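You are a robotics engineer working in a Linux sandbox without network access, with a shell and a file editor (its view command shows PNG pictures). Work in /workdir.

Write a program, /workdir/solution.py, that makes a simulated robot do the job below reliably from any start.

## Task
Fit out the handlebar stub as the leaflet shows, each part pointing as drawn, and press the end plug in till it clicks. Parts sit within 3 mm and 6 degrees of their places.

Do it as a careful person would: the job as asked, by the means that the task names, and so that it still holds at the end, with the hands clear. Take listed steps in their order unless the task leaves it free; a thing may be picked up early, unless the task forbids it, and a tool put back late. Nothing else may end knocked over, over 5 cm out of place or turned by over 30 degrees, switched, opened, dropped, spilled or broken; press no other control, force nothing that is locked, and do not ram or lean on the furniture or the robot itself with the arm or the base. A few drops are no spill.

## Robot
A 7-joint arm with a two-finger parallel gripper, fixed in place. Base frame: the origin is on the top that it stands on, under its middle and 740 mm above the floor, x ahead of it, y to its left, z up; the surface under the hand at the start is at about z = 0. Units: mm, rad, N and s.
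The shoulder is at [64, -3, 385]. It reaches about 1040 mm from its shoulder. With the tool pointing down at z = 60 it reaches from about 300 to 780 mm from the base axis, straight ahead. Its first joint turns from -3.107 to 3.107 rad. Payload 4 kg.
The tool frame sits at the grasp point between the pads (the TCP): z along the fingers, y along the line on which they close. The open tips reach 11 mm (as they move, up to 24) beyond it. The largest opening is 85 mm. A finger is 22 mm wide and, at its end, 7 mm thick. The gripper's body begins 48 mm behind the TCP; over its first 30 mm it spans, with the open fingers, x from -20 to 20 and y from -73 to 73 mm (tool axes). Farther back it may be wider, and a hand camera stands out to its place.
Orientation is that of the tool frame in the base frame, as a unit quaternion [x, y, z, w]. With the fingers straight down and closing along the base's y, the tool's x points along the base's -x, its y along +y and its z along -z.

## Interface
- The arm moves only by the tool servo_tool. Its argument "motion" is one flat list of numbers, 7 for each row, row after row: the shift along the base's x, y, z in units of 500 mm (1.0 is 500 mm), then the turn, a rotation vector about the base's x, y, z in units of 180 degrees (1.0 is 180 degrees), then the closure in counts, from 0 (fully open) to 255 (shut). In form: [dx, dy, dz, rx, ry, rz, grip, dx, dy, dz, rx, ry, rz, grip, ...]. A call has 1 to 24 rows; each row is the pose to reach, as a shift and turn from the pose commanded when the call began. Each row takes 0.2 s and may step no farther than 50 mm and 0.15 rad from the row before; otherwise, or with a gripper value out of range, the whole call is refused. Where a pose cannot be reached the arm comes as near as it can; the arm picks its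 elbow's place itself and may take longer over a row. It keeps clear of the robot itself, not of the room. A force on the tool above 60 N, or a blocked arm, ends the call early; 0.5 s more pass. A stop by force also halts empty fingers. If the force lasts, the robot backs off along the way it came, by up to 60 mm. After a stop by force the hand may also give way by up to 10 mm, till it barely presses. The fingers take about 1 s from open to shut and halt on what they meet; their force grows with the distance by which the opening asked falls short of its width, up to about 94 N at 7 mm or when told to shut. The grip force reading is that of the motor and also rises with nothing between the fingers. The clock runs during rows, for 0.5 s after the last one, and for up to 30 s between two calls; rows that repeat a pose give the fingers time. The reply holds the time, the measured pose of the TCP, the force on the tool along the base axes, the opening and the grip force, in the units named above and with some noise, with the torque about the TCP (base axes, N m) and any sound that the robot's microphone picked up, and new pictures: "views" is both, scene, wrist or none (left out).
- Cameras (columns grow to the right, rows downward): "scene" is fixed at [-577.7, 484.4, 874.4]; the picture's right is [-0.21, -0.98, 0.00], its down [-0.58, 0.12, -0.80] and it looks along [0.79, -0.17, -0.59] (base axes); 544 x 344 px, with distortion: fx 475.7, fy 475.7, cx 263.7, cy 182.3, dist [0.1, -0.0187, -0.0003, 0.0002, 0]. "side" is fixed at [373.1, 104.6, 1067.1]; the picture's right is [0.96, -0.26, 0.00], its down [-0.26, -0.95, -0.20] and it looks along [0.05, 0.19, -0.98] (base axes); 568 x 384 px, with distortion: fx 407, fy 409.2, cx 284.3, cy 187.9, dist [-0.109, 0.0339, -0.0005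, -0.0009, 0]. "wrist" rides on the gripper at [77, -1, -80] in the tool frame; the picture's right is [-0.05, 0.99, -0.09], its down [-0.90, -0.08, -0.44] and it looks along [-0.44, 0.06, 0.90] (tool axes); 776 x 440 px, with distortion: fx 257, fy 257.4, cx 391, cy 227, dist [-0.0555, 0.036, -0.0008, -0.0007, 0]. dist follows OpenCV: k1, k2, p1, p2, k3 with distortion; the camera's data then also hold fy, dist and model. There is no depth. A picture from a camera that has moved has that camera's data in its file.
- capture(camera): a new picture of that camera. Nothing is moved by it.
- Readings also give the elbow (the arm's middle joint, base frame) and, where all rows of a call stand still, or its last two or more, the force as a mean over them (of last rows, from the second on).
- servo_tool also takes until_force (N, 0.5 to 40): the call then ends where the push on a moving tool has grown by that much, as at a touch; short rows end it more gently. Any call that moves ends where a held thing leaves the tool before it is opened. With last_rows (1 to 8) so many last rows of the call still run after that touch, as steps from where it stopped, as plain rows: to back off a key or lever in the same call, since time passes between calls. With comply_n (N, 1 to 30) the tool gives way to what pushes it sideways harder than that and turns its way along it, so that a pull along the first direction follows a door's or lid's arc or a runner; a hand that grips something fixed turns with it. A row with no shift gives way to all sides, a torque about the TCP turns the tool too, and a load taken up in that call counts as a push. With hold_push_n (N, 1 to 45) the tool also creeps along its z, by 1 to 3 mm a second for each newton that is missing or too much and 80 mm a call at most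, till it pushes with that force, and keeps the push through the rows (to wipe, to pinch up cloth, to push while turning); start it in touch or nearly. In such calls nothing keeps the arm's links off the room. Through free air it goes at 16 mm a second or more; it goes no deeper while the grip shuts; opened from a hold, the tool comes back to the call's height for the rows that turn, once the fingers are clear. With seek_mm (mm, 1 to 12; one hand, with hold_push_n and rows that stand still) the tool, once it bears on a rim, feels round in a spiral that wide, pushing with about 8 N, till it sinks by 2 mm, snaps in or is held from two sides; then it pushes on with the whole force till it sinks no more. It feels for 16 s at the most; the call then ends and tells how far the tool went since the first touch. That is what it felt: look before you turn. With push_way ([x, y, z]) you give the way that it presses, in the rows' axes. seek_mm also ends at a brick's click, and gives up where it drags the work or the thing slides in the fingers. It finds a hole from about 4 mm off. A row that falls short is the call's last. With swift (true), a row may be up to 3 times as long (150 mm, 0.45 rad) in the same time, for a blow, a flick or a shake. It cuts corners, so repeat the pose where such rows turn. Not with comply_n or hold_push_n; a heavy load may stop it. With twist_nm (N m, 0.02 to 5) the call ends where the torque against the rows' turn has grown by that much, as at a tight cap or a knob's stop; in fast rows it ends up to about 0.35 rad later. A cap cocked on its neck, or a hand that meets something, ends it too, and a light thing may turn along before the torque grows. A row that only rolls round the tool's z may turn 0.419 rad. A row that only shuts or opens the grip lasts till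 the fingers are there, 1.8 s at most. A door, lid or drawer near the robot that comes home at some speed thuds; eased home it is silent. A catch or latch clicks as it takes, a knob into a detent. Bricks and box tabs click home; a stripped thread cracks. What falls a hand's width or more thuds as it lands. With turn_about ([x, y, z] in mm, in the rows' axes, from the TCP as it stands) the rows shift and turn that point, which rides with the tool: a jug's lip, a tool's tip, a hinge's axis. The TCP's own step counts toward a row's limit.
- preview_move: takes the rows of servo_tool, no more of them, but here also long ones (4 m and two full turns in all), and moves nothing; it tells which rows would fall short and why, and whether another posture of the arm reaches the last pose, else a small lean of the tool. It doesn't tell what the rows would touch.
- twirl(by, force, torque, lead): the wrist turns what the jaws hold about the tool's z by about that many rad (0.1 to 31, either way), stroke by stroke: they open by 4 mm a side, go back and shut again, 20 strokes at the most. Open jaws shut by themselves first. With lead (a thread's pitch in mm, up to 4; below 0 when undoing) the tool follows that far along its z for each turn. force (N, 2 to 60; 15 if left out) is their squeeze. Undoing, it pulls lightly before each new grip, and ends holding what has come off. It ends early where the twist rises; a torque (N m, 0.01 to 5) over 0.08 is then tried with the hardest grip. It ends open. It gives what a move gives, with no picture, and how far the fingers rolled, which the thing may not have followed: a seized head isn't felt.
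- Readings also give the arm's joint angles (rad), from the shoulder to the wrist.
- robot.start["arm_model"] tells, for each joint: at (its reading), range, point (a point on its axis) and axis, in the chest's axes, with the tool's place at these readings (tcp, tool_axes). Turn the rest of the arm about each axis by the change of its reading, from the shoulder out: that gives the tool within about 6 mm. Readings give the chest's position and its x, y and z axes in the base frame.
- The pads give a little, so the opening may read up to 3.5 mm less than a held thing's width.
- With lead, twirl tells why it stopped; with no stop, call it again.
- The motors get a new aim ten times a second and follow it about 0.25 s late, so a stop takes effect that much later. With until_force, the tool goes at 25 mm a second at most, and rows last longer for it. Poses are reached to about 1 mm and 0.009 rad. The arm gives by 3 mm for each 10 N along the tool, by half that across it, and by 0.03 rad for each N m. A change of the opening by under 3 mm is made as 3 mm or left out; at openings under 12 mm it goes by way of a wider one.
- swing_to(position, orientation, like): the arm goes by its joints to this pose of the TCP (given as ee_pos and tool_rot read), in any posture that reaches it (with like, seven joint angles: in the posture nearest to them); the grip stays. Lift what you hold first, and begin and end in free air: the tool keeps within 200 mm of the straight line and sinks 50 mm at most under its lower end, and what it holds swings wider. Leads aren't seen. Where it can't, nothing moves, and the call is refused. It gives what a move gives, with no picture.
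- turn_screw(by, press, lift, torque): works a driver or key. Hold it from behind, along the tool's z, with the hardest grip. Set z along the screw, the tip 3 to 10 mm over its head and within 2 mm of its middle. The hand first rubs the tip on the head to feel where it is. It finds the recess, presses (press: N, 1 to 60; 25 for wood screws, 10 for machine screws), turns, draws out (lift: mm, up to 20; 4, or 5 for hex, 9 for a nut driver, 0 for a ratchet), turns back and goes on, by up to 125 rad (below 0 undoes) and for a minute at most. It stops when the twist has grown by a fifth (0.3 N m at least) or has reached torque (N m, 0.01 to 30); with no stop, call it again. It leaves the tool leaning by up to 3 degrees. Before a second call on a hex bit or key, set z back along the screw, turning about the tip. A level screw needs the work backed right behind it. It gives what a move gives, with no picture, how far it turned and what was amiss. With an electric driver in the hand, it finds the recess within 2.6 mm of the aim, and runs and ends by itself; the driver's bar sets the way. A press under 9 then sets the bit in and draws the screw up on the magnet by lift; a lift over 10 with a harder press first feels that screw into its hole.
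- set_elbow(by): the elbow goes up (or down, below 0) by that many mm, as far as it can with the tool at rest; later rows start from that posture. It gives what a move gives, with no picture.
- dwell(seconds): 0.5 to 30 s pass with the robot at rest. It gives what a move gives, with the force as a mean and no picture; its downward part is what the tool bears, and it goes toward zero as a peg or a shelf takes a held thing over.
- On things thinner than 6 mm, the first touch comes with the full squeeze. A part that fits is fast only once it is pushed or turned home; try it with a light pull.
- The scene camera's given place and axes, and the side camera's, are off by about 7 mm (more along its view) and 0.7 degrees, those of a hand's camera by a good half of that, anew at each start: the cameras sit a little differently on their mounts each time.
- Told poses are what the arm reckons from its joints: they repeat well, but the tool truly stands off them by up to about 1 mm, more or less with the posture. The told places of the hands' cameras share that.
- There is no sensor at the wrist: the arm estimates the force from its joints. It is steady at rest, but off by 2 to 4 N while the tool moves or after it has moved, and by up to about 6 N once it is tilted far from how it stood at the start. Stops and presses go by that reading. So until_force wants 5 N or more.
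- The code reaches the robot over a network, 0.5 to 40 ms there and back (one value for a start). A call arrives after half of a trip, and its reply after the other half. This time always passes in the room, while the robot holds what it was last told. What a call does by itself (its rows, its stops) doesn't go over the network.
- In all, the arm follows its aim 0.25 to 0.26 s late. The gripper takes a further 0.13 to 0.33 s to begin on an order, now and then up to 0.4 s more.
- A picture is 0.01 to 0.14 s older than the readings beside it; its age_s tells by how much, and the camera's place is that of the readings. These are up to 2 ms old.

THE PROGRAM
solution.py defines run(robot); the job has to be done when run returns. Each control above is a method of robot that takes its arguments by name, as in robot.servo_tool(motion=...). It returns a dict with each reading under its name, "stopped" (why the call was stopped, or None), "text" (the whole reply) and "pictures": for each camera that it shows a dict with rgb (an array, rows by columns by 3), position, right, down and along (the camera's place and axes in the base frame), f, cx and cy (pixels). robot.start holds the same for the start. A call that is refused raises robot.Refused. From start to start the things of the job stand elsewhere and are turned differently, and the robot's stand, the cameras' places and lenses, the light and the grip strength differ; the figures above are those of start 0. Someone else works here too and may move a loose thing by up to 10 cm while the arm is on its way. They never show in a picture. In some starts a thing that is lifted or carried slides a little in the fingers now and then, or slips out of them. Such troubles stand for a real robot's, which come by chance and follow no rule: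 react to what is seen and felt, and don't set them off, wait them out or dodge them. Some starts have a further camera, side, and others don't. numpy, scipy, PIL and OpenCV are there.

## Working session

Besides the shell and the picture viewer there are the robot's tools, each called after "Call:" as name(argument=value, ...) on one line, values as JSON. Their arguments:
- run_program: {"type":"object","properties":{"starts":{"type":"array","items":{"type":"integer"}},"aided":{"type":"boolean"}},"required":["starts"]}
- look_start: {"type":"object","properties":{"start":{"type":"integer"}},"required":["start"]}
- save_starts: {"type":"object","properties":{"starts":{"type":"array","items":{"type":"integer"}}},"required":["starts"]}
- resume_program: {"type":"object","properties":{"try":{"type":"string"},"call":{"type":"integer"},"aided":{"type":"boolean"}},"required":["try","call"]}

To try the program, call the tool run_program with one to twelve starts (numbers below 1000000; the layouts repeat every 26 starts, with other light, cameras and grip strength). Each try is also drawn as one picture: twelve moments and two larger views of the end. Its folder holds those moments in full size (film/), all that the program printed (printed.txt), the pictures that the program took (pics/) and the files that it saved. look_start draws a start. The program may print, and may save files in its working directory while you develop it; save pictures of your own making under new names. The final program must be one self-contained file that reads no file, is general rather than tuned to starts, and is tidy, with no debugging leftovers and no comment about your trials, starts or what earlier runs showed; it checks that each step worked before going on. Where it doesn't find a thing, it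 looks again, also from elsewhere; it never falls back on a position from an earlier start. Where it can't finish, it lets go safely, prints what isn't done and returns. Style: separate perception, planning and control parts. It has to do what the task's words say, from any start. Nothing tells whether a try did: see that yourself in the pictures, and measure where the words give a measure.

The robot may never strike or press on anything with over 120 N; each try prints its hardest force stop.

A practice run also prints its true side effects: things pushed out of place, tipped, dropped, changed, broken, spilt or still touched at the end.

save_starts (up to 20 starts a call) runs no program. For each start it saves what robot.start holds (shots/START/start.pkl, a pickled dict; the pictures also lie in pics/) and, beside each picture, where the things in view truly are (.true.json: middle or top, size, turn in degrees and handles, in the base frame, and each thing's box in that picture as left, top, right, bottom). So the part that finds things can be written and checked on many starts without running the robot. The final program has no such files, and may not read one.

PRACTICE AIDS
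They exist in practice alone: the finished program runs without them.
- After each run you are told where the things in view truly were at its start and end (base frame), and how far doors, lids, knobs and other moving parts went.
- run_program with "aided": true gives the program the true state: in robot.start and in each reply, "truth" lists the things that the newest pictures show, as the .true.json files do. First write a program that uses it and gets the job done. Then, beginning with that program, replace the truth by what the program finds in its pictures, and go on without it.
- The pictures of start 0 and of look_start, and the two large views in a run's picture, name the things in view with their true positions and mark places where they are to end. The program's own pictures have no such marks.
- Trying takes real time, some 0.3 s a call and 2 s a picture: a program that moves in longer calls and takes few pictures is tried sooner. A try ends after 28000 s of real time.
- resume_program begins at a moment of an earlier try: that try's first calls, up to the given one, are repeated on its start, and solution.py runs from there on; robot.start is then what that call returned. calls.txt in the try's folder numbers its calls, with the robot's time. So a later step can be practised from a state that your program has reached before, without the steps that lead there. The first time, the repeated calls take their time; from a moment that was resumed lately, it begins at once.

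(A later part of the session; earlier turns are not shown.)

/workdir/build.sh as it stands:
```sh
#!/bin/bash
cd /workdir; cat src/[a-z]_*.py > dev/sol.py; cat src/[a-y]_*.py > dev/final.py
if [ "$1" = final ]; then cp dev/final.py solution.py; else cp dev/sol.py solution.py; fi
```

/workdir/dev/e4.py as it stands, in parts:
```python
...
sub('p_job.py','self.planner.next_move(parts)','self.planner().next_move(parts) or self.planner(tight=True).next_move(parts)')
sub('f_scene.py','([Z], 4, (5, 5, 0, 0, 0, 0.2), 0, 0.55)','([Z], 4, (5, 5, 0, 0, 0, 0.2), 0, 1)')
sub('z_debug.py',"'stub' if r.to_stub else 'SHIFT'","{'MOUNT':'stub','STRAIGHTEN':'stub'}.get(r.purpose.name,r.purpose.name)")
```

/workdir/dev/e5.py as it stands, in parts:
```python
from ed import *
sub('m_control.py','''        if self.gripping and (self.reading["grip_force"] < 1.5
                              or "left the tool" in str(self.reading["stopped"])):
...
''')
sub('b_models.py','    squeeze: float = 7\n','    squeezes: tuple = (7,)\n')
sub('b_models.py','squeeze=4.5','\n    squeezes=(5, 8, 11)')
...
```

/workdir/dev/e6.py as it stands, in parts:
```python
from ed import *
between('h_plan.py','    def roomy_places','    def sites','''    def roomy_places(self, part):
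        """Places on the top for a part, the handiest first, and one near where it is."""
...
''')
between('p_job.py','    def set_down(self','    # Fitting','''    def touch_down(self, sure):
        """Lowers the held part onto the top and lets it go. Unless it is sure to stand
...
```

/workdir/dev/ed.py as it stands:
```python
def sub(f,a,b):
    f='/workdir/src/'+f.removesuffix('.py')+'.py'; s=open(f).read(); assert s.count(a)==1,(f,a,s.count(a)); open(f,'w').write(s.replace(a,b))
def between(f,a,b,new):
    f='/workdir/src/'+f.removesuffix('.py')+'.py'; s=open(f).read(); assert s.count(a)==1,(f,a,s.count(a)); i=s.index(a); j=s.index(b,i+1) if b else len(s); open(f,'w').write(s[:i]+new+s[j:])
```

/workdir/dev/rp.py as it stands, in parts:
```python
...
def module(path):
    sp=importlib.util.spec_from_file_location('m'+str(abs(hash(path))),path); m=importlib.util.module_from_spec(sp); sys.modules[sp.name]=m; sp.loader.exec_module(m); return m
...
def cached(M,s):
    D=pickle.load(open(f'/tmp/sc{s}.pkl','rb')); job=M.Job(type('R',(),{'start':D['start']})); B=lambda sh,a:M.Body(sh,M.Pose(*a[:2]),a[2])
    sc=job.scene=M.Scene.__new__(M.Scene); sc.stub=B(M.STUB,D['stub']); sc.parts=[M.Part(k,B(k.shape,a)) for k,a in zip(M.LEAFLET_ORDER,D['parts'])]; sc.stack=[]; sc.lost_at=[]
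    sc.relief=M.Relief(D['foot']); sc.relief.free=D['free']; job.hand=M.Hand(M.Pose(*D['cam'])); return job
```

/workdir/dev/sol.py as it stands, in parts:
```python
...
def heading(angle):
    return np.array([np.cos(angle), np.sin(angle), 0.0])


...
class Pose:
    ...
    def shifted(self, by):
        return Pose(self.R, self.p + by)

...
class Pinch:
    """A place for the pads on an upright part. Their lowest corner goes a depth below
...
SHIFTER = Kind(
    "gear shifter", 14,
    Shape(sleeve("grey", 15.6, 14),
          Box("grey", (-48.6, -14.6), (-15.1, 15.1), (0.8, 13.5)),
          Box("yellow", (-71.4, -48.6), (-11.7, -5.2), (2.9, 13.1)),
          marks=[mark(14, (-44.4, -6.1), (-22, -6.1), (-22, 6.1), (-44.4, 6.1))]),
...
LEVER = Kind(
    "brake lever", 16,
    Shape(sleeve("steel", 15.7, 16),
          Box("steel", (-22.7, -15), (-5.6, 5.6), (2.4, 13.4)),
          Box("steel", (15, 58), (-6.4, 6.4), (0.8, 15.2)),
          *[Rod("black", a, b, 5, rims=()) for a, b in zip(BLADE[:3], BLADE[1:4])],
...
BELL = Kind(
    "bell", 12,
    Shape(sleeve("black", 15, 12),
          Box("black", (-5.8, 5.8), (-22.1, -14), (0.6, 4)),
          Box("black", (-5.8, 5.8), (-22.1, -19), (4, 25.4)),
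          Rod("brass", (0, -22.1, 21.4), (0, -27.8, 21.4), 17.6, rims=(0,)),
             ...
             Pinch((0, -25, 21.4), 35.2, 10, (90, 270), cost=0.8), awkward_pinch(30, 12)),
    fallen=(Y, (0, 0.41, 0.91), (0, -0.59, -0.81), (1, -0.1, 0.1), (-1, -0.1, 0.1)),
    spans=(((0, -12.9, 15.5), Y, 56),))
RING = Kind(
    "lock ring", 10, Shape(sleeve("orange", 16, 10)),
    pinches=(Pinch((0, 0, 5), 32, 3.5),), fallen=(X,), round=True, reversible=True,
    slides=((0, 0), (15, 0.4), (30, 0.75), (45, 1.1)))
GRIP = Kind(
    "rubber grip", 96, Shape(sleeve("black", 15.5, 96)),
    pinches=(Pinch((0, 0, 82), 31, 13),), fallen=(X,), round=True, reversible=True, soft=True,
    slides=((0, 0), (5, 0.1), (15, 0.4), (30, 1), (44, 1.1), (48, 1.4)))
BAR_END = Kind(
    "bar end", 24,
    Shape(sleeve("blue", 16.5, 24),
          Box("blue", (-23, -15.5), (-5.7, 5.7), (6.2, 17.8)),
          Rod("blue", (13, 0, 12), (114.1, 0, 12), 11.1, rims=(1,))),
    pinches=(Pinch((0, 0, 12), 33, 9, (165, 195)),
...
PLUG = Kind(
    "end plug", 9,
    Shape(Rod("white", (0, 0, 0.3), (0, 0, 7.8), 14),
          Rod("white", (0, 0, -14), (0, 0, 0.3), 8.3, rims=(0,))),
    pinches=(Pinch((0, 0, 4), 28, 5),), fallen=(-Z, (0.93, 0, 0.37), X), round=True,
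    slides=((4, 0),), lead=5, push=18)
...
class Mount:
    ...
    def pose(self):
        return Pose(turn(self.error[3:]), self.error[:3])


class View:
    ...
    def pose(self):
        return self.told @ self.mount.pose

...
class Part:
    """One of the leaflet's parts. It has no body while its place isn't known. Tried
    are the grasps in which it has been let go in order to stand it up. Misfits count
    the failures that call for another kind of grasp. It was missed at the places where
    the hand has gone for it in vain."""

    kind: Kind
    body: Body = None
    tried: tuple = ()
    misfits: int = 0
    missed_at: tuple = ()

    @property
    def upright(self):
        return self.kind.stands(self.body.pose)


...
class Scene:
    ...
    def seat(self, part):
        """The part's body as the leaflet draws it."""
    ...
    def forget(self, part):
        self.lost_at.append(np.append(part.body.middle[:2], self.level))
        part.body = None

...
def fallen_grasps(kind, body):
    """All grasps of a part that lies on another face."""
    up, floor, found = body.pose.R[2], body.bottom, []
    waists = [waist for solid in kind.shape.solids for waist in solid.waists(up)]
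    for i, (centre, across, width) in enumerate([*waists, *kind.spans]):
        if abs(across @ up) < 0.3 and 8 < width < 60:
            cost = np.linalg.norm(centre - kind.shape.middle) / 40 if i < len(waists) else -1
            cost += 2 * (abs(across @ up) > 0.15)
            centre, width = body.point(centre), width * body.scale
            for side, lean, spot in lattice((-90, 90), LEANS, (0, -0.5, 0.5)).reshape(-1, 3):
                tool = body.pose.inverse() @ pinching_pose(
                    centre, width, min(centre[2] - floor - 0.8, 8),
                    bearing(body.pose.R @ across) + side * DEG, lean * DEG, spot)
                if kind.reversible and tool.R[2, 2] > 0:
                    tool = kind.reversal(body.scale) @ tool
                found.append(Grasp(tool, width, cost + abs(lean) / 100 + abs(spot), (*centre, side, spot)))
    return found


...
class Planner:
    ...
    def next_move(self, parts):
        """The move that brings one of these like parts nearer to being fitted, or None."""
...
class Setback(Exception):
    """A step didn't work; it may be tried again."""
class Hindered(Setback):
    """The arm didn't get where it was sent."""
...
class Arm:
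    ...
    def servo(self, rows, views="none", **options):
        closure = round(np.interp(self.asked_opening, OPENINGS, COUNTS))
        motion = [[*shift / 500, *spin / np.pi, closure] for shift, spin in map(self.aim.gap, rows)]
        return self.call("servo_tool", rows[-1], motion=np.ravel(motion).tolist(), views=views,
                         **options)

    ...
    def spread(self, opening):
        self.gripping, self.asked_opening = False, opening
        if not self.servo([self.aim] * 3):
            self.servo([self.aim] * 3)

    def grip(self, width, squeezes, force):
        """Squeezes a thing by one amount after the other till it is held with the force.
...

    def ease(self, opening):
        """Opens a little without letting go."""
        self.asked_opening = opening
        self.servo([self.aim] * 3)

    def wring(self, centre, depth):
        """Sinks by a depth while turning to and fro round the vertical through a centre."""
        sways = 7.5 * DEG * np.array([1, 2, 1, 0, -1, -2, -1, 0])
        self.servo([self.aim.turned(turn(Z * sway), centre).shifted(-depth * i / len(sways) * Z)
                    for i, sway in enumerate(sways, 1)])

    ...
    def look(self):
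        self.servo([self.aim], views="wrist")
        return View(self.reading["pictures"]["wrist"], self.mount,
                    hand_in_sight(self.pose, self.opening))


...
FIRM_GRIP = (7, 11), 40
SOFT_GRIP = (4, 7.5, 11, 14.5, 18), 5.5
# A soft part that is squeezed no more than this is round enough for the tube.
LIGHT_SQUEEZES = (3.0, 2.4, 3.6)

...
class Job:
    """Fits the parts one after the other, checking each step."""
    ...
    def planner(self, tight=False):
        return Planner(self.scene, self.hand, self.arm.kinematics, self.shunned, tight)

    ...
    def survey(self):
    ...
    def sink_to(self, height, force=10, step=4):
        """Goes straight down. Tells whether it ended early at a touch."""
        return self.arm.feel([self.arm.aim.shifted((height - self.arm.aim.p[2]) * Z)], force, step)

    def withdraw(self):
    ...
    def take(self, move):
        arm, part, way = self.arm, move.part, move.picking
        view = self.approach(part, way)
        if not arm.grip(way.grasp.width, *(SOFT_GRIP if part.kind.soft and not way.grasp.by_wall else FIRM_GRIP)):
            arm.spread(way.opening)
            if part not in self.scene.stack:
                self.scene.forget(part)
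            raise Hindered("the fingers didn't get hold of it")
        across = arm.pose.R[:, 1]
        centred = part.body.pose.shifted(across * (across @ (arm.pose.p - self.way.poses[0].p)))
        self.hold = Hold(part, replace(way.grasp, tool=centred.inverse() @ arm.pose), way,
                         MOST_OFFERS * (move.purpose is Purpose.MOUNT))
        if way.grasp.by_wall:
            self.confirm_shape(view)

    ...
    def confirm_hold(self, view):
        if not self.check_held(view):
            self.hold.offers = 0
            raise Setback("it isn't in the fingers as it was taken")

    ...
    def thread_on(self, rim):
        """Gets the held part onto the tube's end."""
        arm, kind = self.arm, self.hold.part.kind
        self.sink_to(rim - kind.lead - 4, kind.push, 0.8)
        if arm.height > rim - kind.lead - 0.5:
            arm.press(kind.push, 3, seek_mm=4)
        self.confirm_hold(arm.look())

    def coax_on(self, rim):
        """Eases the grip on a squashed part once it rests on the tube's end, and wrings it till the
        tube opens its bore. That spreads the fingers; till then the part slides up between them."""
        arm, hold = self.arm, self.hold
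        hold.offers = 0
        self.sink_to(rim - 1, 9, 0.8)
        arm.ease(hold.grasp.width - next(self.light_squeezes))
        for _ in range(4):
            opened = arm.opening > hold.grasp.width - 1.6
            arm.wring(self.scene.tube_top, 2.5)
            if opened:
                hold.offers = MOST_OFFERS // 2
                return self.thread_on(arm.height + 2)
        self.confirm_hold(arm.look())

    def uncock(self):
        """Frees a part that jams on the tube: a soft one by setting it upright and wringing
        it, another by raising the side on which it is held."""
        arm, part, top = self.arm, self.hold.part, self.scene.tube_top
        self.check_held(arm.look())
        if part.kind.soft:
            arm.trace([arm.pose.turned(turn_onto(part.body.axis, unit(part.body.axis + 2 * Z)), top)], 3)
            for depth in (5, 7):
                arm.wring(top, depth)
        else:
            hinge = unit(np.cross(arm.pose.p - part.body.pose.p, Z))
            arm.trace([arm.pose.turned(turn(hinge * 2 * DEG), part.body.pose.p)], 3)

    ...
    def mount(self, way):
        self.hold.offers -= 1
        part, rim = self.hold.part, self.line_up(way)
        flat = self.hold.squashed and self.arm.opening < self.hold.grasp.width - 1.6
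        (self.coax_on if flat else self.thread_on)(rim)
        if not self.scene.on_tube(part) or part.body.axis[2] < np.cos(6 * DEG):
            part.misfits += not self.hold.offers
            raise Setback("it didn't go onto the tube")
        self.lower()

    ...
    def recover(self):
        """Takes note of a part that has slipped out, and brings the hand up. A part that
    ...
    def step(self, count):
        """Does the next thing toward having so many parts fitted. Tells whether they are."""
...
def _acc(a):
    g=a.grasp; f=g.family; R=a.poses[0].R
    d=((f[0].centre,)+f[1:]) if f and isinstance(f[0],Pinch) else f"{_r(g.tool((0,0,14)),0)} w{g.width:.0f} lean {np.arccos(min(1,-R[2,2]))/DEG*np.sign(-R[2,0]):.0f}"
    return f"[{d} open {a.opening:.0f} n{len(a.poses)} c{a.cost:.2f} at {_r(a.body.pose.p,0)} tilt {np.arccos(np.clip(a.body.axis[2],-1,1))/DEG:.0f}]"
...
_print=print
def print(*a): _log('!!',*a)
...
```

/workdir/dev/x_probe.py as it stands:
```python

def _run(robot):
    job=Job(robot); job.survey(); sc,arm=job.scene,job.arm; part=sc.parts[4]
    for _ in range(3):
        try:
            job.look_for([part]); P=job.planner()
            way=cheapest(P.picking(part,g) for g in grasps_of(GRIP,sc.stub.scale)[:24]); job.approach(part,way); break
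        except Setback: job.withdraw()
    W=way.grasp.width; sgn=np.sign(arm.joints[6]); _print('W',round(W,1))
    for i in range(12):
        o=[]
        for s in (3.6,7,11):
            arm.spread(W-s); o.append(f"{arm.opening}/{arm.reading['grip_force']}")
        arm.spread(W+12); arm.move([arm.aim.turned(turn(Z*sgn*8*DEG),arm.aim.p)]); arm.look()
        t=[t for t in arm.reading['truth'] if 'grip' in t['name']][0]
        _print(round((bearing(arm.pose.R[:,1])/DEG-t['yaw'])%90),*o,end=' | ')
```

View /workdir/v/a.jpg

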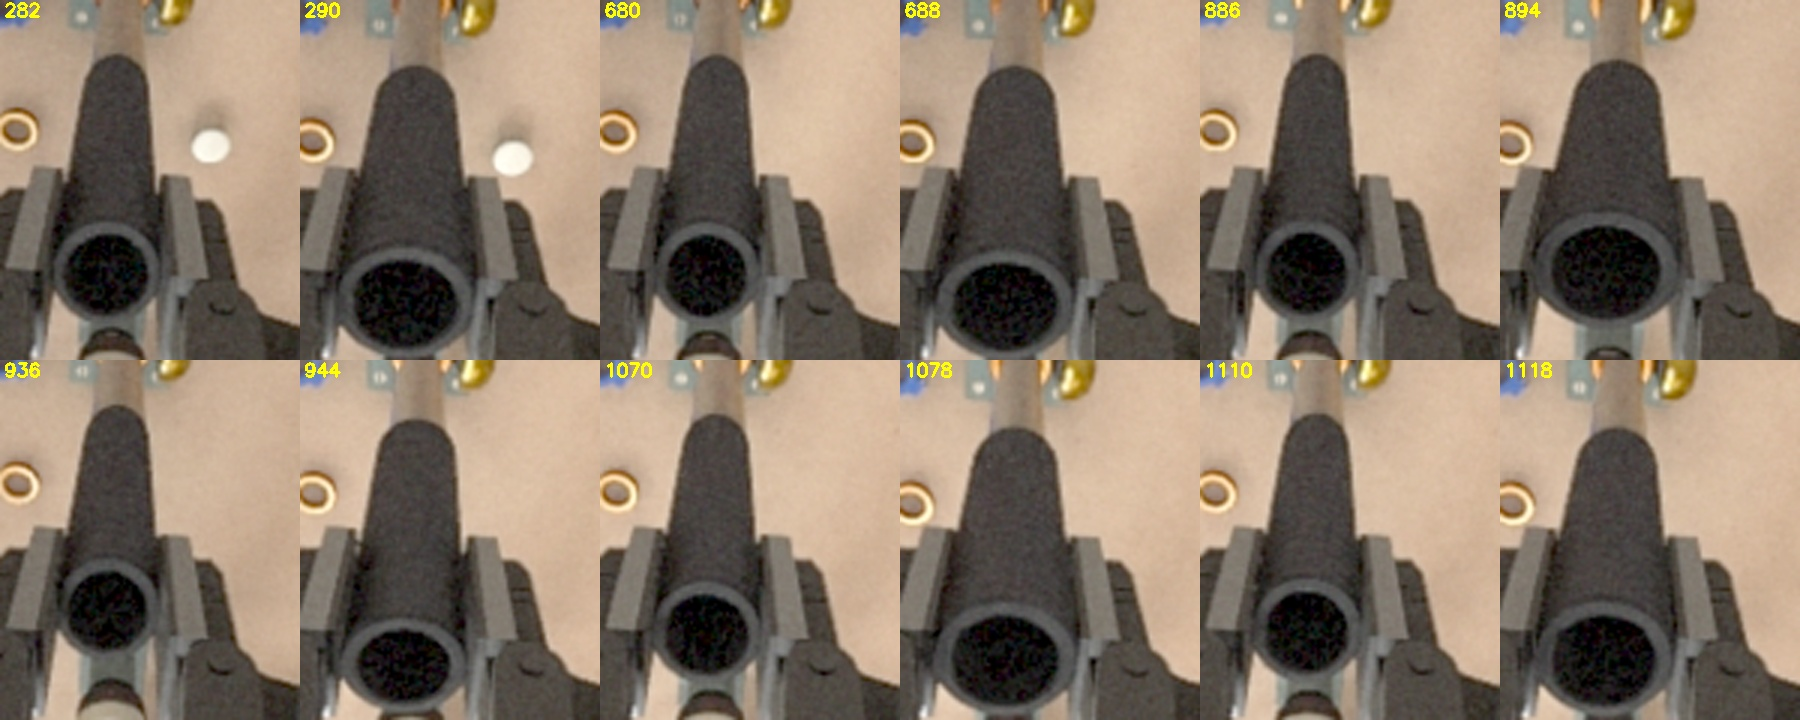

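```bash
cd /workdir/dev; grep -n -i -E "pinch|MODES *=|^#" x_grip*.py x_rock.py x_wring.py x_probe.py x_cycle.py | cut -c1-190 | head -50; cat x_cycle.py
```

```text
x_grip10.py:2:MODES=((6.3,3.1,-1),(4.5,1.4),(6.3,3.1,-1),(4.5,1.4),(6.3,3.1,-1),(4.5,1.4),(5.7,2.6,-1),(4.8,1.7))
x_grip10.py:4:object.__setattr__(GRIP,'pinches',(Pinch((0,0,79),31,15),))
x_grip11.py:2:MODES=(('hook',25),('tap',25),('wedge',25),('hook',10),('wedge',10))
x_grip4.py:3:object.__setattr__(GRIP,'pinches',(Pinch((0,0,82),31,12),))
x_grip5.py:3:object.__setattr__(GRIP,'pinches',(Pinch((0,0,82),31,12),))
x_grip6.py:3:object.__setattr__(GRIP,'pinches',(Pinch((0,0,80),31,14),))
x_grip7.py:3:object.__setattr__(GRIP,'pinches',(Pinch((0,0,72),31,18),))
x_grip8.py:2:MODES=(('hook',5),('tap',5),('hook',7.5),('hook',5),('hard',25))
x_grip8.py:3:object.__setattr__(GRIP,'pinches',(Pinch((0,0,78),31,15),))
x_grip9.py:2:MODES=(2.8,3.3,2.4,4.5,2.8,3.3)
x_grip9.py:3:object.__setattr__(GRIP,'pinches',(Pinch((0,0,70),31,19),))
x_rock.py:2:MODES=('rock','tilt','rock','tilt','rock','tilt')
x_rock.py:6:object.__setattr__(GRIP,'pinches',(Pinch((0,0,86),31,10),))
x_wring.py:2:MODES=(5,7.5,5,4,11,5)
x_wring.py:5:object.__setattr__(GRIP,'pinches',(Pinch((0,0,84),31,11),))

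COUNT=6
LEAFLET_ORDER=(GRIP,SHIFTER,LEVER,BELL,RING,RING,BAR_END,PLUG)
object.__setattr__(GRIP,'slides',tuple((a+52,b) for a,b in GRIP.slides))
def _only(self):
    self.survey(); sc=self.scene; arm=self.arm; n=[0]
    def state():
        t=[t for t in arm.reading.get('truth',[]) if 'grip' in t['name']]
        s=f"w{arm.opening}/{arm.reading['grip_force']:.0f}/F{arm.load:.0f}"
        if t: t=t[0]; s+=f"/c{_r(np.array(t['centre'])-sc.tube_top-48*sc.stub.scale*Z)}/t{min(t['tilt'],180-t['tilt'])}".replace(' ','')
        return s
    def lower(body):
        b=self.track_held().body; log=[]
        for _ in range(4):
            end = arm.height + body.pose.p[2] - self.track_held().body.pose.p[2]
            if arm.height < end + 4 or not self.sink_to(end + 3, 12) or arm.height < end + 20:
                log.append('END %.0f'%(arm.height-end)); break
            log.append('jam %.0f'%(sc.tube_top[2]-self.track_held().body.pose.p[2]))
            self.uncock(); log.append('F%.0f'%arm.load)
        arm.look()
        print('TRY ON','wall' if self.hold.grasp.by_wall else 'across',state(),'est tilt',round(angle_between(b.axis,Z)/DEG,1),*log)
        n[0]+=1
        self.hold.offers=0; self.withdraw(); raise Setback('next')
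    self.lower=lower
    th=self.thread_on
    def thread(rim):
        print('   over',state()); th(rim)
    self.thread_on=thread
    for _ in range(26):
        try:
            if n[0]>=COUNT and not self.hold or sc.stack: break
            self.step(1)
        except Impasse as e:
            print(e); n[0]+=2
        except Setback as e:
            print(e)
    self.recover()
Job.run=_only
```

```bash
cd /workdir; cp -r src dev/src_old7; python - <<'E'
import sys; sys.path.insert(0,'/workdir/dev')
from ed import *
sub('b_models.py','''    fallen=(Y, (0, 0.41, 0.91), (0, -0.59, -0.81), (1, -0.1, 0.1), (-1, -0.1, 0.1)),''',
'''    fallen=(Y, (0, 0.41, 0.91), (0, -0.59, -0.81), (1, -0.1, 0.1), (-1, -0.1, 0.1),
            (0.92, 0.15, 0.37), (-0.92, 0.15, 0.37)),''')
sub('h_plan.py','''                    centre, width, min(centre[2] - floor - 0.8, 8),
                    bearing''','''                    centre, width, min(centre[2] - floor - 0.8, max(8, width / 4)),
                    bearing''')
sub('p_job.py','''            if part not in self.scene.stack:
                self.scene.forget(part)
            raise Hindered("the fingers''','''            if part not in self.scene.stack:
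                part.tried += (way.grasp,)
                self.scene.forget(part)
            raise Hindered("the fingers''')
sub('f_scene.py','''Tried
    are the grasps in which it has been let go in order to stand it up. Misfits count
    the failures that call for another kind of grasp. It was missed at the places where
    the hand has gone for it in vain."""''','''Tried
    are the grasps by which it was to be stood up so far. Misfits count the failures
    that call for another kind of grasp. It was missed at the places where the hand has
    gone for it in vain."""''')
sub('p_job.py','SOFT_GRIP = (4, 7.5, 11, 14.5, 18), 5.5','SOFT_GRIP = (6.7, 10, 13.5, 17), 5.5')
E
./build.sh; cat > dev/x_low.py <<'E'

MODES=('lowwring','peck','loworbit')*3
LEAFLET_ORDER=(GRIP,SHIFTER,LEVER,BELL,RING,RING,BAR_END,PLUG)
object.__setattr__(GRIP,'slides',((120,0),))
_n=[0]; _go=grasps_of.__wrapped__; _c={}
def grasps_of(kind,scale):
    low=kind is GRIP and MODES[min(_n[0],len(MODES)-1)].startswith('low')
    if (kind,low) not in _c: _c[kind,low]=_go(replace(kind,pinches=(Pinch((0,0,34),31,18,lean=45),)) if low else kind,scale)
    return _c[kind,low]
wall_grasps=grasps_of
def _only(self):
    self.survey(); sc=self.scene; arm=self.arm; T=[]
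    def state(): T.append(f"{self.hold.grasp.width-arm.opening:.1f}/{arm.reading['grip_force']:.1f}")
    def lower():
        T.append('ON'); self.hold.offers=0; arm.grip(self.hold.grasp.width,(7,),99); self.withdraw(); raise Setback('')
    self.lower=lower
    def coax(rim):
        hold=self.hold; hold.offers=0; mode=MODES[_n[0]]; _n[0]+=1; T.append(mode); W=hold.grasp.width
        self.sink_to(rim-1,9,0.8); arm.gripping=False
        arm.ease(W-2.6); state(); base=arm.aim
        try:
            for i in range(5):
                if mode=='loworbit':
                    z=arm.aim.p[2]-base.p[2]; r=0.8+0.3*i
                    arm.servo([base.shifted(r*heading(k*np.pi/4)+(z-2.5*k/12)*Z) for k in range(1,13)])
                else:
                    if mode=='peck' and i:
                        z=arm.aim.p[2]-base.p[2]; o=0.9*base.R@[(1,0,0),(-1,0,0),(0,1,0),(0,-1,0)][i-1]
                        arm.servo([base.shifted((z+3)*Z+o)]*3+[base.shifted((z+1.5)*Z+o),base.shifted(z*Z+o)])
                    arm.wring(sc.tube_top,2.5)
                state()
                if arm.opening>W-1.4 and arm.reading['grip_force']>4:
                    arm.wring(sc.tube_top,2.5); arm.gripping=True
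                    return self.thread_on(arm.height+2)
        finally:
            arm.grip(W,*SOFT_GRIP)
        self.confirm_hold(arm.look())
    self.coax_on=coax
    for _ in range(44):
        try:
            if _n[0]>=len(MODES) and not self.hold or sc.stack: break
            self.step(1)
        except Impasse as e:
            print(e); _print(e); _n[0]+=1
        except Setback as e:
            print(*T,e); _print(*T,str(e)[:14]); T.clear()
    self.recover()
Job.run=_only
E
cat dev/sol.py dev/x_low.py > solution.py; cat dev/t65.py; ls /tmp/sc*.pkl | head -40 | tr '\n' ' '
```

```text
"""across holds of the grip: width, force, seconds held, creep (truth), outcome"""
import glob,pickle,sys,numpy as np,re
from scipy.spatial.transform import Rotation as Ro
for d in sorted(glob.glob('/workdir/runs/0[4-9]*')):
    try: L=open(d+'/log.txt').read().split('\n')
    except: continue
    out=[]; cur=None; kind=None
    for l in L:
        l=l.strip(); m=re.match(r'PLAN (.*?) (stub|SHIFT|DRAG)',l)
        if m: kind,purpose=m[1],m[2]
        m=re.match(r'#(\d+) (\d+)s .*-> (\[.*?\]).* w ([\d.]+) ([\d.]+)',l)
        if m and kind=='rubber grip':
            t,w,f=int(m[2]),float(m[4]),float(m[5])
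            if f>1.1 and 9<w<36 and not cur: cur=dict(t=t,w=w,f=[f],p=purpose)
            elif cur and f>0.4 and w<36: cur['f'].append(f); cur['w']=w
            elif cur:
                if cur['p']!='DRAG': out.append(f"{cur['p'][0]} w{cur['w']:.0f} {np.median(cur['f']):.1f}N {t-cur['t']}s{' SLIP' if 'left the tool' in l or w<cur['w']+2 else ''}")
                cur=None
    if out: print(d[-12:].replace('start',''),' | '.join(out))
/tmp/sc0.pkl /tmp/sc1.pkl /tmp/sc10.pkl /tmp/sc11.pkl /tmp/sc12.pkl /tmp/sc13.pkl /tmp/sc14.pkl /tmp/sc17.pkl /tmp/sc18.pkl /tmp/sc19.pkl /tmp/sc2.pkl /tmp/sc20.pkl /tmp/sc22.pkl /tmp/sc23.pkl /tmp/sc24.pkl /tmp/sc25.pkl /tmp/sc3.pkl /tmp/sc4.pkl /tmp/sc5.pkl /tmp/sc6.pkl /tmp/sc7.pkl /tmp/sc8.pkl /tmp/sc9.pkl 
```

```bash
cd /workdir/dev; cat > t71.py <<'E'
from rp import *
import time
M=module('/workdir/dev/sol.py'); M.wall_grasps=M.grasps_of
object.__setattr__(M.GRIP,'pinches',(M.Pinch((0,0,float(sys.argv[1])),31,float(sys.argv[2]),lean=45),))
for s in (0,3,7,9,12,18,22,24):
    job=cached(M,s); sc=job.scene
    for p in sc.parts[:4]: p.body=sc.seat(p); sc.stack.append(p)
    t=time.time(); m=job.planner().next_move(sc.due)
    print(s,round(sc.stub.scale,2),m and (m.purpose.name,m.part.kind.name,M._acc(m.picking),M._acc(m.placing),round(m.placing.body.pose.p[2]-sc.seat(sc.parts[4]).pose.p[2])),round(time.time()-t))
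E
python t71.py 34 18 | sed 's/, /,/g'
```

```text
0 0.95 ('MOUNT','rubber grip','[((0,0,34.0),45,0,0) open 47 n2 c0.00 at [143.0,333.0,-2.0] tilt 0]','[((0,0,34.0),45,0,0) open 38 n2 c0.20 at [371.0,320.0,69.0] tilt 0]',0) 2
3 1.07 ('MOUNT','rubber grip','[((0,0,34.0),45,0,0) open 51 n2 c0.00 at [323.0,272.0,-6.0] tilt 0]','[((0,0,34.0),45,0,0) open 42 n2 c0.20 at [453.0,263.0,73.0] tilt 0]',0) 2
7 1.02 ('MOUNT','rubber grip','[((0,0,34.0),45,0,0) open 50 n2 c0.00 at [168.0,-220.0,-6.0] tilt 0]','[((0,0,34.0),45,0,0) open 41 n2 c0.20 at [278.0,-290.0,70.0] tilt 0]',0) 2
9 0.91 ('MOUNT','rubber grip','[((0,0,34.0),40,0,0) open 46 n2 c0.55 at [435.0,209.0,-9.0] tilt 0]','[((0,0,34.0),40,0,0) open 37 n2 c0.20 at [491.0,184.0,59.0] tilt 0]',0) 4
12 1.08 ('MOUNT','rubber grip','[((0,0,34.0),45,0,0) open 51 n2 c0.00 at [260.0,515.0,-8.0] tilt 0]','[((0,0,34.0),45,0,0) open 42 n2 c0.20 at [410.0,493.0,72.0] tilt 0]',0) 2
18 0.97 ('MOUNT','rubber grip','[((0,0,34.0),45,0,0) open 48 n2 c0.00 at [341.0,249.0,-11.0] tilt 0]','[((0,0,34.0),45,0,0) open 39 n2 c0.20 at [458.0,247.0,61.0] tilt 0]',0) 2
22 0.94 ('MOUNT','rubber grip','[((0,0,34.0),45,0,0) open 47 n2 c0.00 at [433.0,308.0,-10.0] tilt 0]','[((0,0,34.0),45,0,0) open 38 n2 c0.20 at [505.0,189.0,60.0] tilt 0]',0) 1
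24 1.06 ('MOUNT','rubber grip','[((0,0,34.0),45,0,0) open 51 n2 c0.00 at [637.0,193.0,-4.0] tilt 0]','[((0,0,34.0),45,0,0) open 42 n2 c0.20 at [509.0,209.0,74.0] tilt 0]',0) 2
```

Call:
run_program(starts=[24,54,61,66], aided=true)

```text
start 24: the program ran to its end; ended at 1222 s after 543 calls; force stops 0; side effects: none; picture: runs/072_start24/film.png
truly, at the start (base frame, mm): gear shifter middle [640.0, 256.0, 3.0], turned 123.0 degrees; brake lever middle [354.0, 311.0, 52.0], turned 141.0 degrees; brass bell middle [762.0, 280.0, 17.0], turned -48.0 degrees; lock ring middle [568.0, 283.0, 1.0], turned 11.0 degrees; rubber grip middle [636.0, 192.0, 47.0], turned 0.0 degrees; lock ring middle [741.0, 183.0, 1.0], turned -127.0 degrees; blue bar end middle [446.0, 329.0, 9.0], turned -107.0 degrees; end plug middle [415.0, 225.0, 8.0], turned -45.0 degrees; brass thumb nut middle [219.0, 216.0, 100.0], turned -4.0 degrees; clamping flange middle [219.0, 216.0, 88.0], turned -4.0 degrees; felt wheel middle [219.0, 216.0, 75.0], turned -4.0 degrees
truly, at the end (base frame, mm): gear shifter middle [645.0, 259.0, 3.0], turned 129.0 degrees; brake lever middle [354.0, 311.0, 52.0], turned 141.0 degrees; brass bell middle [762.0, 280.0, 17.0], turned -48.0 degrees; lock ring middle [568.0, 283.0, 1.0], turned 11.0 degrees; rubber grip middle [383.0, 370.0, 47.0], turned -15.0 degrees; lock ring middle [741.0, 183.0, 1.0], turned -127.0 degrees; blue bar end middle [446.0, 329.0, 9.0], turned -107.0 degrees; end plug middle [415.0, 225.0, 8.0], turned -45.0 degrees; brass thumb nut middle [219.0, 216.0, 100.0], turned -4.0 degrees; clamping flange middle [219.0, 216.0, 88.0], turned -4.0 degrees; felt wheel middle [219.0, 216.0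, 75.0], turned -4.0 degrees; handlebar leaflet middle [592.0, 500.0, 121.0], turned -4.0 degrees; worn wheel middle [219.0, 216.0, 58.0], turned -4.0 degrees; arbor shaft middle [219.0, 216.0, 55.0], turned -4.0 degrees; arbor leaflet middle [119.0, 541.0, 121.0], turned -4.0 degrees
lowwring 2.7/1.4 2.7/1.7 2.7/1.6 2.7/1.3 2.7/1.6 2.7/1.5 it isn't in th
peck 2.7/0.7 2.3/2.4 2.3/1.4 2.7/1.7 2.3/1.7 2.7/1.3 it didn't go o
loworbit 2.7/1.6 2.7/1.5 2.7/2.5 2.7/2.0 2.7/2.4 2.7/2.5 it isn't in th
lowwring 2.3/1.4 2.7/0.1 2.3/2.1 2.7/0.9 2.7/1.4 2.7/0.5 it isn't in th
peck 2.7/2.1 2.7/1.5 2.3/2.1 2.3/1.9 2.3/1.8 2.3/1.5 it didn't go o
loworbit 2.7/1.1 2.7/0.9 2.7/1.4 2.7/1.4 2.7/0.1 2.7/0.1 it isn't in th
lowwring 1.9/1.7 2.3/1.7 2.3/1.2 2.3/1.2 2.3/1.1 2.3/0.7 it isn't in th
peck 1.9/2.2 1.9/1.6 2.3/1.3 2.3/1.2 2.3/1.7 2.3/1.8 it didn't go o
loworbit 2.7/0.9 2.3/1.9 2.3/1.3 2.3/1.1 2.7/0.0 2.7/0.3 it isn't in th

start 54: the program ran to its end; ended at 1801 s after 751 calls; force stops 0; side effects: none; picture: runs/072_start54/film.png
truly, at the start (base frame, mm): gear shifter middle [580.0, 274.0, -2.0], turned -47.0 degrees; brake lever middle [352.0, 162.0, 46.0], turned 43.0 degrees; brass bell middle [717.0, 334.0, 12.0], turned -171.0 degrees; lock ring middle [670.0, 104.0, -4.0], turned 131.0 degrees; rubber grip middle [336.0, 372.0, 41.0], turned -132.0 degrees; lock ring middle [496.0, 321.0, -4.0], turned -14.0 degrees; blue bar end middle [525.0, 144.0, 3.0], turned 110.0 degrees; end plug middle [246.0, 208.0, 3.0], turned -142.0 degrees; brass thumb nut middle [111.0, 275.0, 107.0], turned 4.0 degrees; clamping flange middle [111.0, 275.0, 93.0], turned 4.0 degrees; felt wheel middle [111.0, 275.0, 79.0], turned 4.0 degrees; worn wheel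 middle [111.0, 275.0, 60.0], turned 4.0 degrees; arbor leaflet middle [-29.0, 586.0, 134.0], turned 4.0 degrees; arbor shaft middle [111.0, 275.0, 57.0], turned 4.0 degrees; scrap tray middle [-24.0, 364.0, 4.0], turned -2.0 degrees; new wheel middle [-49.0, 254.0, 0.0], turned -9.0 degrees
truly, at the end (base frame, mm): gear shifter middle [580.0, 274.0, -2.0], turned -47.0 degrees; brake lever middle [357.0, 159.0, 46.0], turned 36.0 degrees; brass bell middle [717.0, 334.0, 12.0], turned -171.0 degrees; lock ring middle [670.0, 104.0, -4.0], turned 131.0 degrees; rubber grip middle [249.0, 466.0, 41.0], turned -75.0 degrees; lock ring middle [496.0, 321.0, -4.0], turned -14.0 degrees; blue bar end middle [525.0, 144.0, 3.0], turned 110.0 degrees; end plug middle [240.0, 197.0, 3.0], turned -138.0 degrees; brass thumb nut middle [111.0, 275.0, 107.0], turned 4.0 degrees; clamping flange middle [111.0, 275.0, 93.0], turned 9.0 degrees; felt wheel middle [111.0, 275.0, 79.0], turned 7.0 degrees; worn wheel middle [111.0, 275.0, 60.0], turned 7.0 degrees; arbor shaft middle [111.0, 275.0, 57.0], turned 4.0 degrees; arbor leaflet middle [-29.0, 586.0, 134.0], turned 4.0 degrees; handlebar leaflet middle [583.0, 604.0, 134.0], turned -2.0 degrees; scrap tray middle [-26.0, 365.0, 4.0], turned -3.0 degrees
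lowwring 2.2/0.9 1.1/9.3 it isn't in th
peck 2.2/1.5 2.2/0.7 2.2/0.3 3.1/2.1 3.1/1.1 3.4/1.6 it isn't in th
loworbit 3.1/1.4 2.5/1.8 2.5/1.8 2.2/4.5 2.5/3.4 2.2/4.4 it isn't in th
it slipped out
lowwring 2.5/1.1 2.5/1.4 2.5/1.7 2.5/0.8 2.5/2.3 2.5/1.1 it isn't in th
peck 3.1/1.9 3.1/1.3 3.1/1.4 3.1/1.9 3.1/2.8 3.1/1.8 it didn't go o
it slipped out
loworbit 2.5/1.1 2.2/1.8 2.2/1.6 1.7/4.1 1.4/6.7 0.6/10.1 it isn't in th
lowwring 2.5/1.1 2.5/0.7 2.5/0.7 2.5/1.4 2.5/1.2 2.5/1.4 it isn't in th
it slipped out
it slipped out
peck 2.2/1.7 2.2/0.7 2.2/1.2 2.2/1.5 1.7/2.2 2.2/1.9 it didn't go o
loworbit 2.2/1.4 2.2/1.3 2.2/1.9 1.7/2.0 2.2/1.9 2.2/2.7 it isn't in th
it slipped out

start 61: the program ran to its end; ended at 2367 s after 995 calls; force stops 0; side effects: none; picture: runs/072_start61/film.png
truly, at the start (base frame, mm): gear shifter middle [670.0, 9.0, -2.0], turned -61.0 degrees; brake lever middle [633.0, 224.0, 40.0], turned 163.0 degrees; brass bell middle [593.0, 85.0, 10.0], turned 94.0 degrees; lock ring middle [805.0, 149.0, -4.0], turned 159.0 degrees; rubber grip middle [436.0, 208.0, 36.0], turned 177.0 degrees; lock ring middle [375.0, 252.0, -4.0], turned -128.0 degrees; blue bar end middle [497.0, 290.0, 3.0], turned 49.0 degrees; end plug middle [377.0, 116.0, 2.0], turned -33.0 degrees
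truly, at the end (base frame, mm): gear shifter middle [685.0, -2.0, -2.0], turned -87.0 degrees; brake lever middle [625.0, 264.0, 40.0], turned 150.0 degrees; brass bell middle [586.0, 136.0, 10.0], turned 128.0 degrees; lock ring middle [847.0, 122.0, -4.0], turned 139.0 degrees; rubber grip middle [548.0, 58.0, 6.0], turned 120.0 degrees; lock ring middle [375.0, 252.0, -4.0], turned -128.0 degrees; blue bar end middle [497.0, 290.0, 3.0], turned 49.0 degrees; end plug middle [377.0, 116.0, 2.0], turned -33.0 degrees; brass thumb nut middle [202.0, 177.0, 100.0], turned -1.0 degrees; clamping flange middle [202.0, 177.0, 87.0], turned -1.0 degrees; felt wheel middle [202.0, 177.0, 74.0], turned -1.0 degrees; worn wheel middle [202.0, 177.0, 56.0], turned -1.0 degrees; arbor shaft middle [202.0, 177.0, 53.0], turned -1.0 degrees; clamping flange middle [202.0, 177.0, 43.0], turned -1.0 degrees; handlebar leaflet middle [642.0, 495.0, 124.0], turned -3.0 degrees
lowwring 2.2/0.6 2.2/1.4 2.2/1.3 2.2/1.8 2.2/1.3 2.2/0.9 it isn't in th
it slid in the
peck 2.2/2.7 2.2/0.9 2.2/2.1 2.5/1.2 2.2/1.7 0.9/11.3 ON 
it isn't in th
it slipped out
things aren't 
it isn't in th
loworbit 2.2/1.1 2.2/1.1 2.2/1.7 1.9/2.2 1.5/4.3 1.5/0.0 it isn't in th
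lowwring 2.2/2.4 2.5/1.0 0.9/11.2 it isn't in th
it slid in the
peck 1.9/1.2 1.9/0.4 0.5/15.0 ON 
loworbit 2.2/2.0 2.5/1.1 2.5/1.3 2.5/1.1 2.5/1.9 2.5/1.2 it isn't in th
it isn't in th
it slipped out
it slipped out
lowwring 1.9/0.9 0.9/5.0 it isn't in th
it slid in the
peck 2.5/1.6 2.5/1.6 0.9/11.4 it isn't in th
it slipped out
it isn't in th
it slipped out
it isn't in th
it slipped out
it slipped out
it slipped out

start 66: the program ran to its end; ended at 217 s after 99 calls; force stops 0; side effects: stub grip is still touched; picture: runs/072_start66/film.png
truly, at the start (base frame, mm): gear shifter middle [711.0, 252.0, -2.0], turned -36.0 degrees; brake lever middle [326.0, 179.0, 41.0], turned 43.0 degrees; brass bell middle [502.0, 109.0, 10.0], turned 97.0 degrees; lock ring middle [444.0, 334.0, -3.0], turned -94.0 degrees; rubber grip middle [518.0, 180.0, 36.0], turned 146.0 degrees; lock ring middle [493.0, 341.0, -3.0], turned 126.0 degrees; blue bar end middle [556.0, -13.0, 3.0], turned 12.0 degrees; end plug middle [619.0, 287.0, 3.0], turned 110.0 degrees; brass thumb nut middle [166.0, 198.0, 100.0], turned 2.0 degrees; clamping flange middle [166.0, 198.0, 87.0], turned 2.0 degrees; felt wheel middle [166.0, 198.0, 74.0], turned 2.0 degrees; worn wheel middle [166.0, 198.0, 56.0], turned 2.0 degrees; arbor shaft middle [166.0, 198.0, 53.0], turned 2.0 degrees; handlebar leaflet middle [535.0, 524.0, 134.0], turned 1.0 degrees
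truly, at the end (base frame, mm): gear shifter middle [711.0, 252.0, -2.0], turned -36.0 degrees; brake lever middle [326.0, 179.0, 41.0], turned 43.0 degrees; brass bell middle [502.0, 109.0, 10.0], turned 97.0 degrees; lock ring middle [444.0, 334.0, -3.0], turned -94.0 degrees; rubber grip middle [456.0, 220.0, 298.0], turned -31.0 degrees; lock ring middle [493.0, 341.0, -3.0], turned 126.0 degrees; blue bar end middle [556.0, -13.0, 3.0], turned 12.0 degrees; end plug middle [619.0, 287.0, 3.0], turned 110.0 degrees; brass thumb nut middle [166.0, 198.0, 100.0], turned 2.0 degrees; clamping flange middle [166.0, 198.0, 87.0], turned 2.0 degrees; felt wheel middle [166.0, 198.0, 74.0], turned 2.0 degrees; handlebar leaflet middle [535.0, 524.0, 134.0], turned 1.0 degrees; worn wheel middle [166.0, 198.0, 56.0], turned 2.0 degrees
lowwring 2.5/7.3 0.8/8.7 it isn't in th
it slipped out
ON
```

```bash
cd /workdir; python - <<'E'
import sys; sys.path.insert(0,'/workdir/dev')
from ed import *
between('p_job.py','    def coax_on(self, rim):','    def uncock(self):','''    def coax_on(self, rim):
        """Lets a squashed part spring back as it rests on the tube's end, and wrings it on.
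        With the tube in its bore it can't be squashed again."""
        arm, width = self.arm, self.hold.grasp.width
        self.sink_to(rim - 0.5, 9, 0.8)
        arm.spread(width - next(self.light_squeezes))
        for _ in range(2):
            arm.wring(self.scene.tube_top, 2.5)
        if not arm.grip(width, *SOFT_GRIP):
            raise Setback("it slipped out of the fingers")
        if arm.held_width > width - 2.5:
            self.thread_on(arm.height + 2)
        else:
            self.confirm_hold(arm.look())

''')
between('m_control.py','    def ease(self, opening):','    def wring(self','')
sub('p_job.py','''        flat = self.hold.squashed and self.arm.opening < self.hold.grasp.width - 1.6
        (self.coax_on if flat else self.thread_on)(rim)''','''        (self.coax_on if self.hold.squashed else self.thread_on)(rim)''')
sub('p_job.py','SOFT_GRIP = (6.7, 10, 13.5, 17), 5.5','SOFT_GRIP = (5.5, 9, 12.5, 16), 5.5')
sub('p_job.py','LIGHT_SQUEEZES = (3.0, 2.4, 3.6)','LIGHT_SQUEEZES = (1.7, 1.1, 0.5)')
E
cat dev/ed.py; grep -n -A22 "def coax_on" src/p_job.py | tail -8; grep -n -B3 -A3 "def wring" src/m_control.py; ./build.sh
cat > dev/x_ease.py <<'E'

COUNT=12
LEAFLET_ORDER=(GRIP,SHIFTER,LEVER,BELL,RING,RING,BAR_END,PLUG)
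object.__setattr__(GRIP,'slides',tuple((a+52,b) for a,b in GRIP.slides))
wall_grasps=grasps_of
def _only(self):
    self.survey(); sc=self.scene; arm=self.arm; n=[0]; T=[]
    def state(): T.append(f"{self.hold.grasp.width-arm.opening:.1f}/{arm.reading['grip_force']:.1f}")
    def lower():
        state(); T.append('ON'); self.hold.offers=0; self.withdraw(); raise Setback('')
    self.lower=lower
    def squeezes():
        for s in cycle(LIGHT_SQUEEZES): n[0]+=1; T.append(f's{s}'); yield s
    self.light_squeezes=squeezes()
    g=arm.wring
    def wring(*a): g(*a); state()
    arm.wring=wring
    for _ in range(40):
        try:
            if n[0]>=COUNT and self.hold: self.hold.offers=0
            if n[0]>=COUNT and not self.hold or sc.stack: break
            self.step(1)
        except Impasse as e:
            print(e); n[0]+=2
        except Setback as e:
            print(*T,e); _print(*T,str(e)[:12]); T.clear()
    self.recover()
Job.run=_only
E
cat dev/sol.py dev/x_ease.py > solution.py
```

```text
def sub(f,a,b):
    f='/workdir/src/'+f.removesuffix('.py')+'.py'; s=open(f).read(); assert s.count(a)==1,(f,a,s.count(a)); open(f,'w').write(s.replace(a,b))
def between(f,a,b,new):
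    f='/workdir/src/'+f.removesuffix('.py')+'.py'; s=open(f).read(); assert s.count(a)==1,(f,a,s.count(a)); i=s.index(a); j=s.index(b,i+1) if b else len(s); open(f,'w').write(s[:i]+new+s[j:])
303-    def uncock(self):
304-        """Frees a part that jams on the tube: a soft one by setting it upright and wringing
305-        it, another by raising the side on which it is held."""
306-        arm, part, top = self.arm, self.hold.part, self.scene.tube_top
307-        self.check_held(arm.look())
308-        if part.kind.soft:
309-            arm.trace([arm.pose.turned(turn_onto(part.body.axis, unit(part.body.axis + 2 * Z)), top)], 3)
310-            for depth in (5, 7):
130-                self.gripping = self.reading["grip_force"] > 1.1 and SHUT < self.opening < width + 4
131-        return self.gripping
132-
133:    def wring(self, centre, depth):
134-        """Sinks by a depth while turning to and fro round the vertical through a centre."""
135-        sways = 7.5 * DEG * np.array([1, 2, 1, 0, -1, -2, -1, 0])
136-        self.servo([self.aim.turned(turn(Z * sway), centre).shifted(-depth * i / len(sways) * Z)
```

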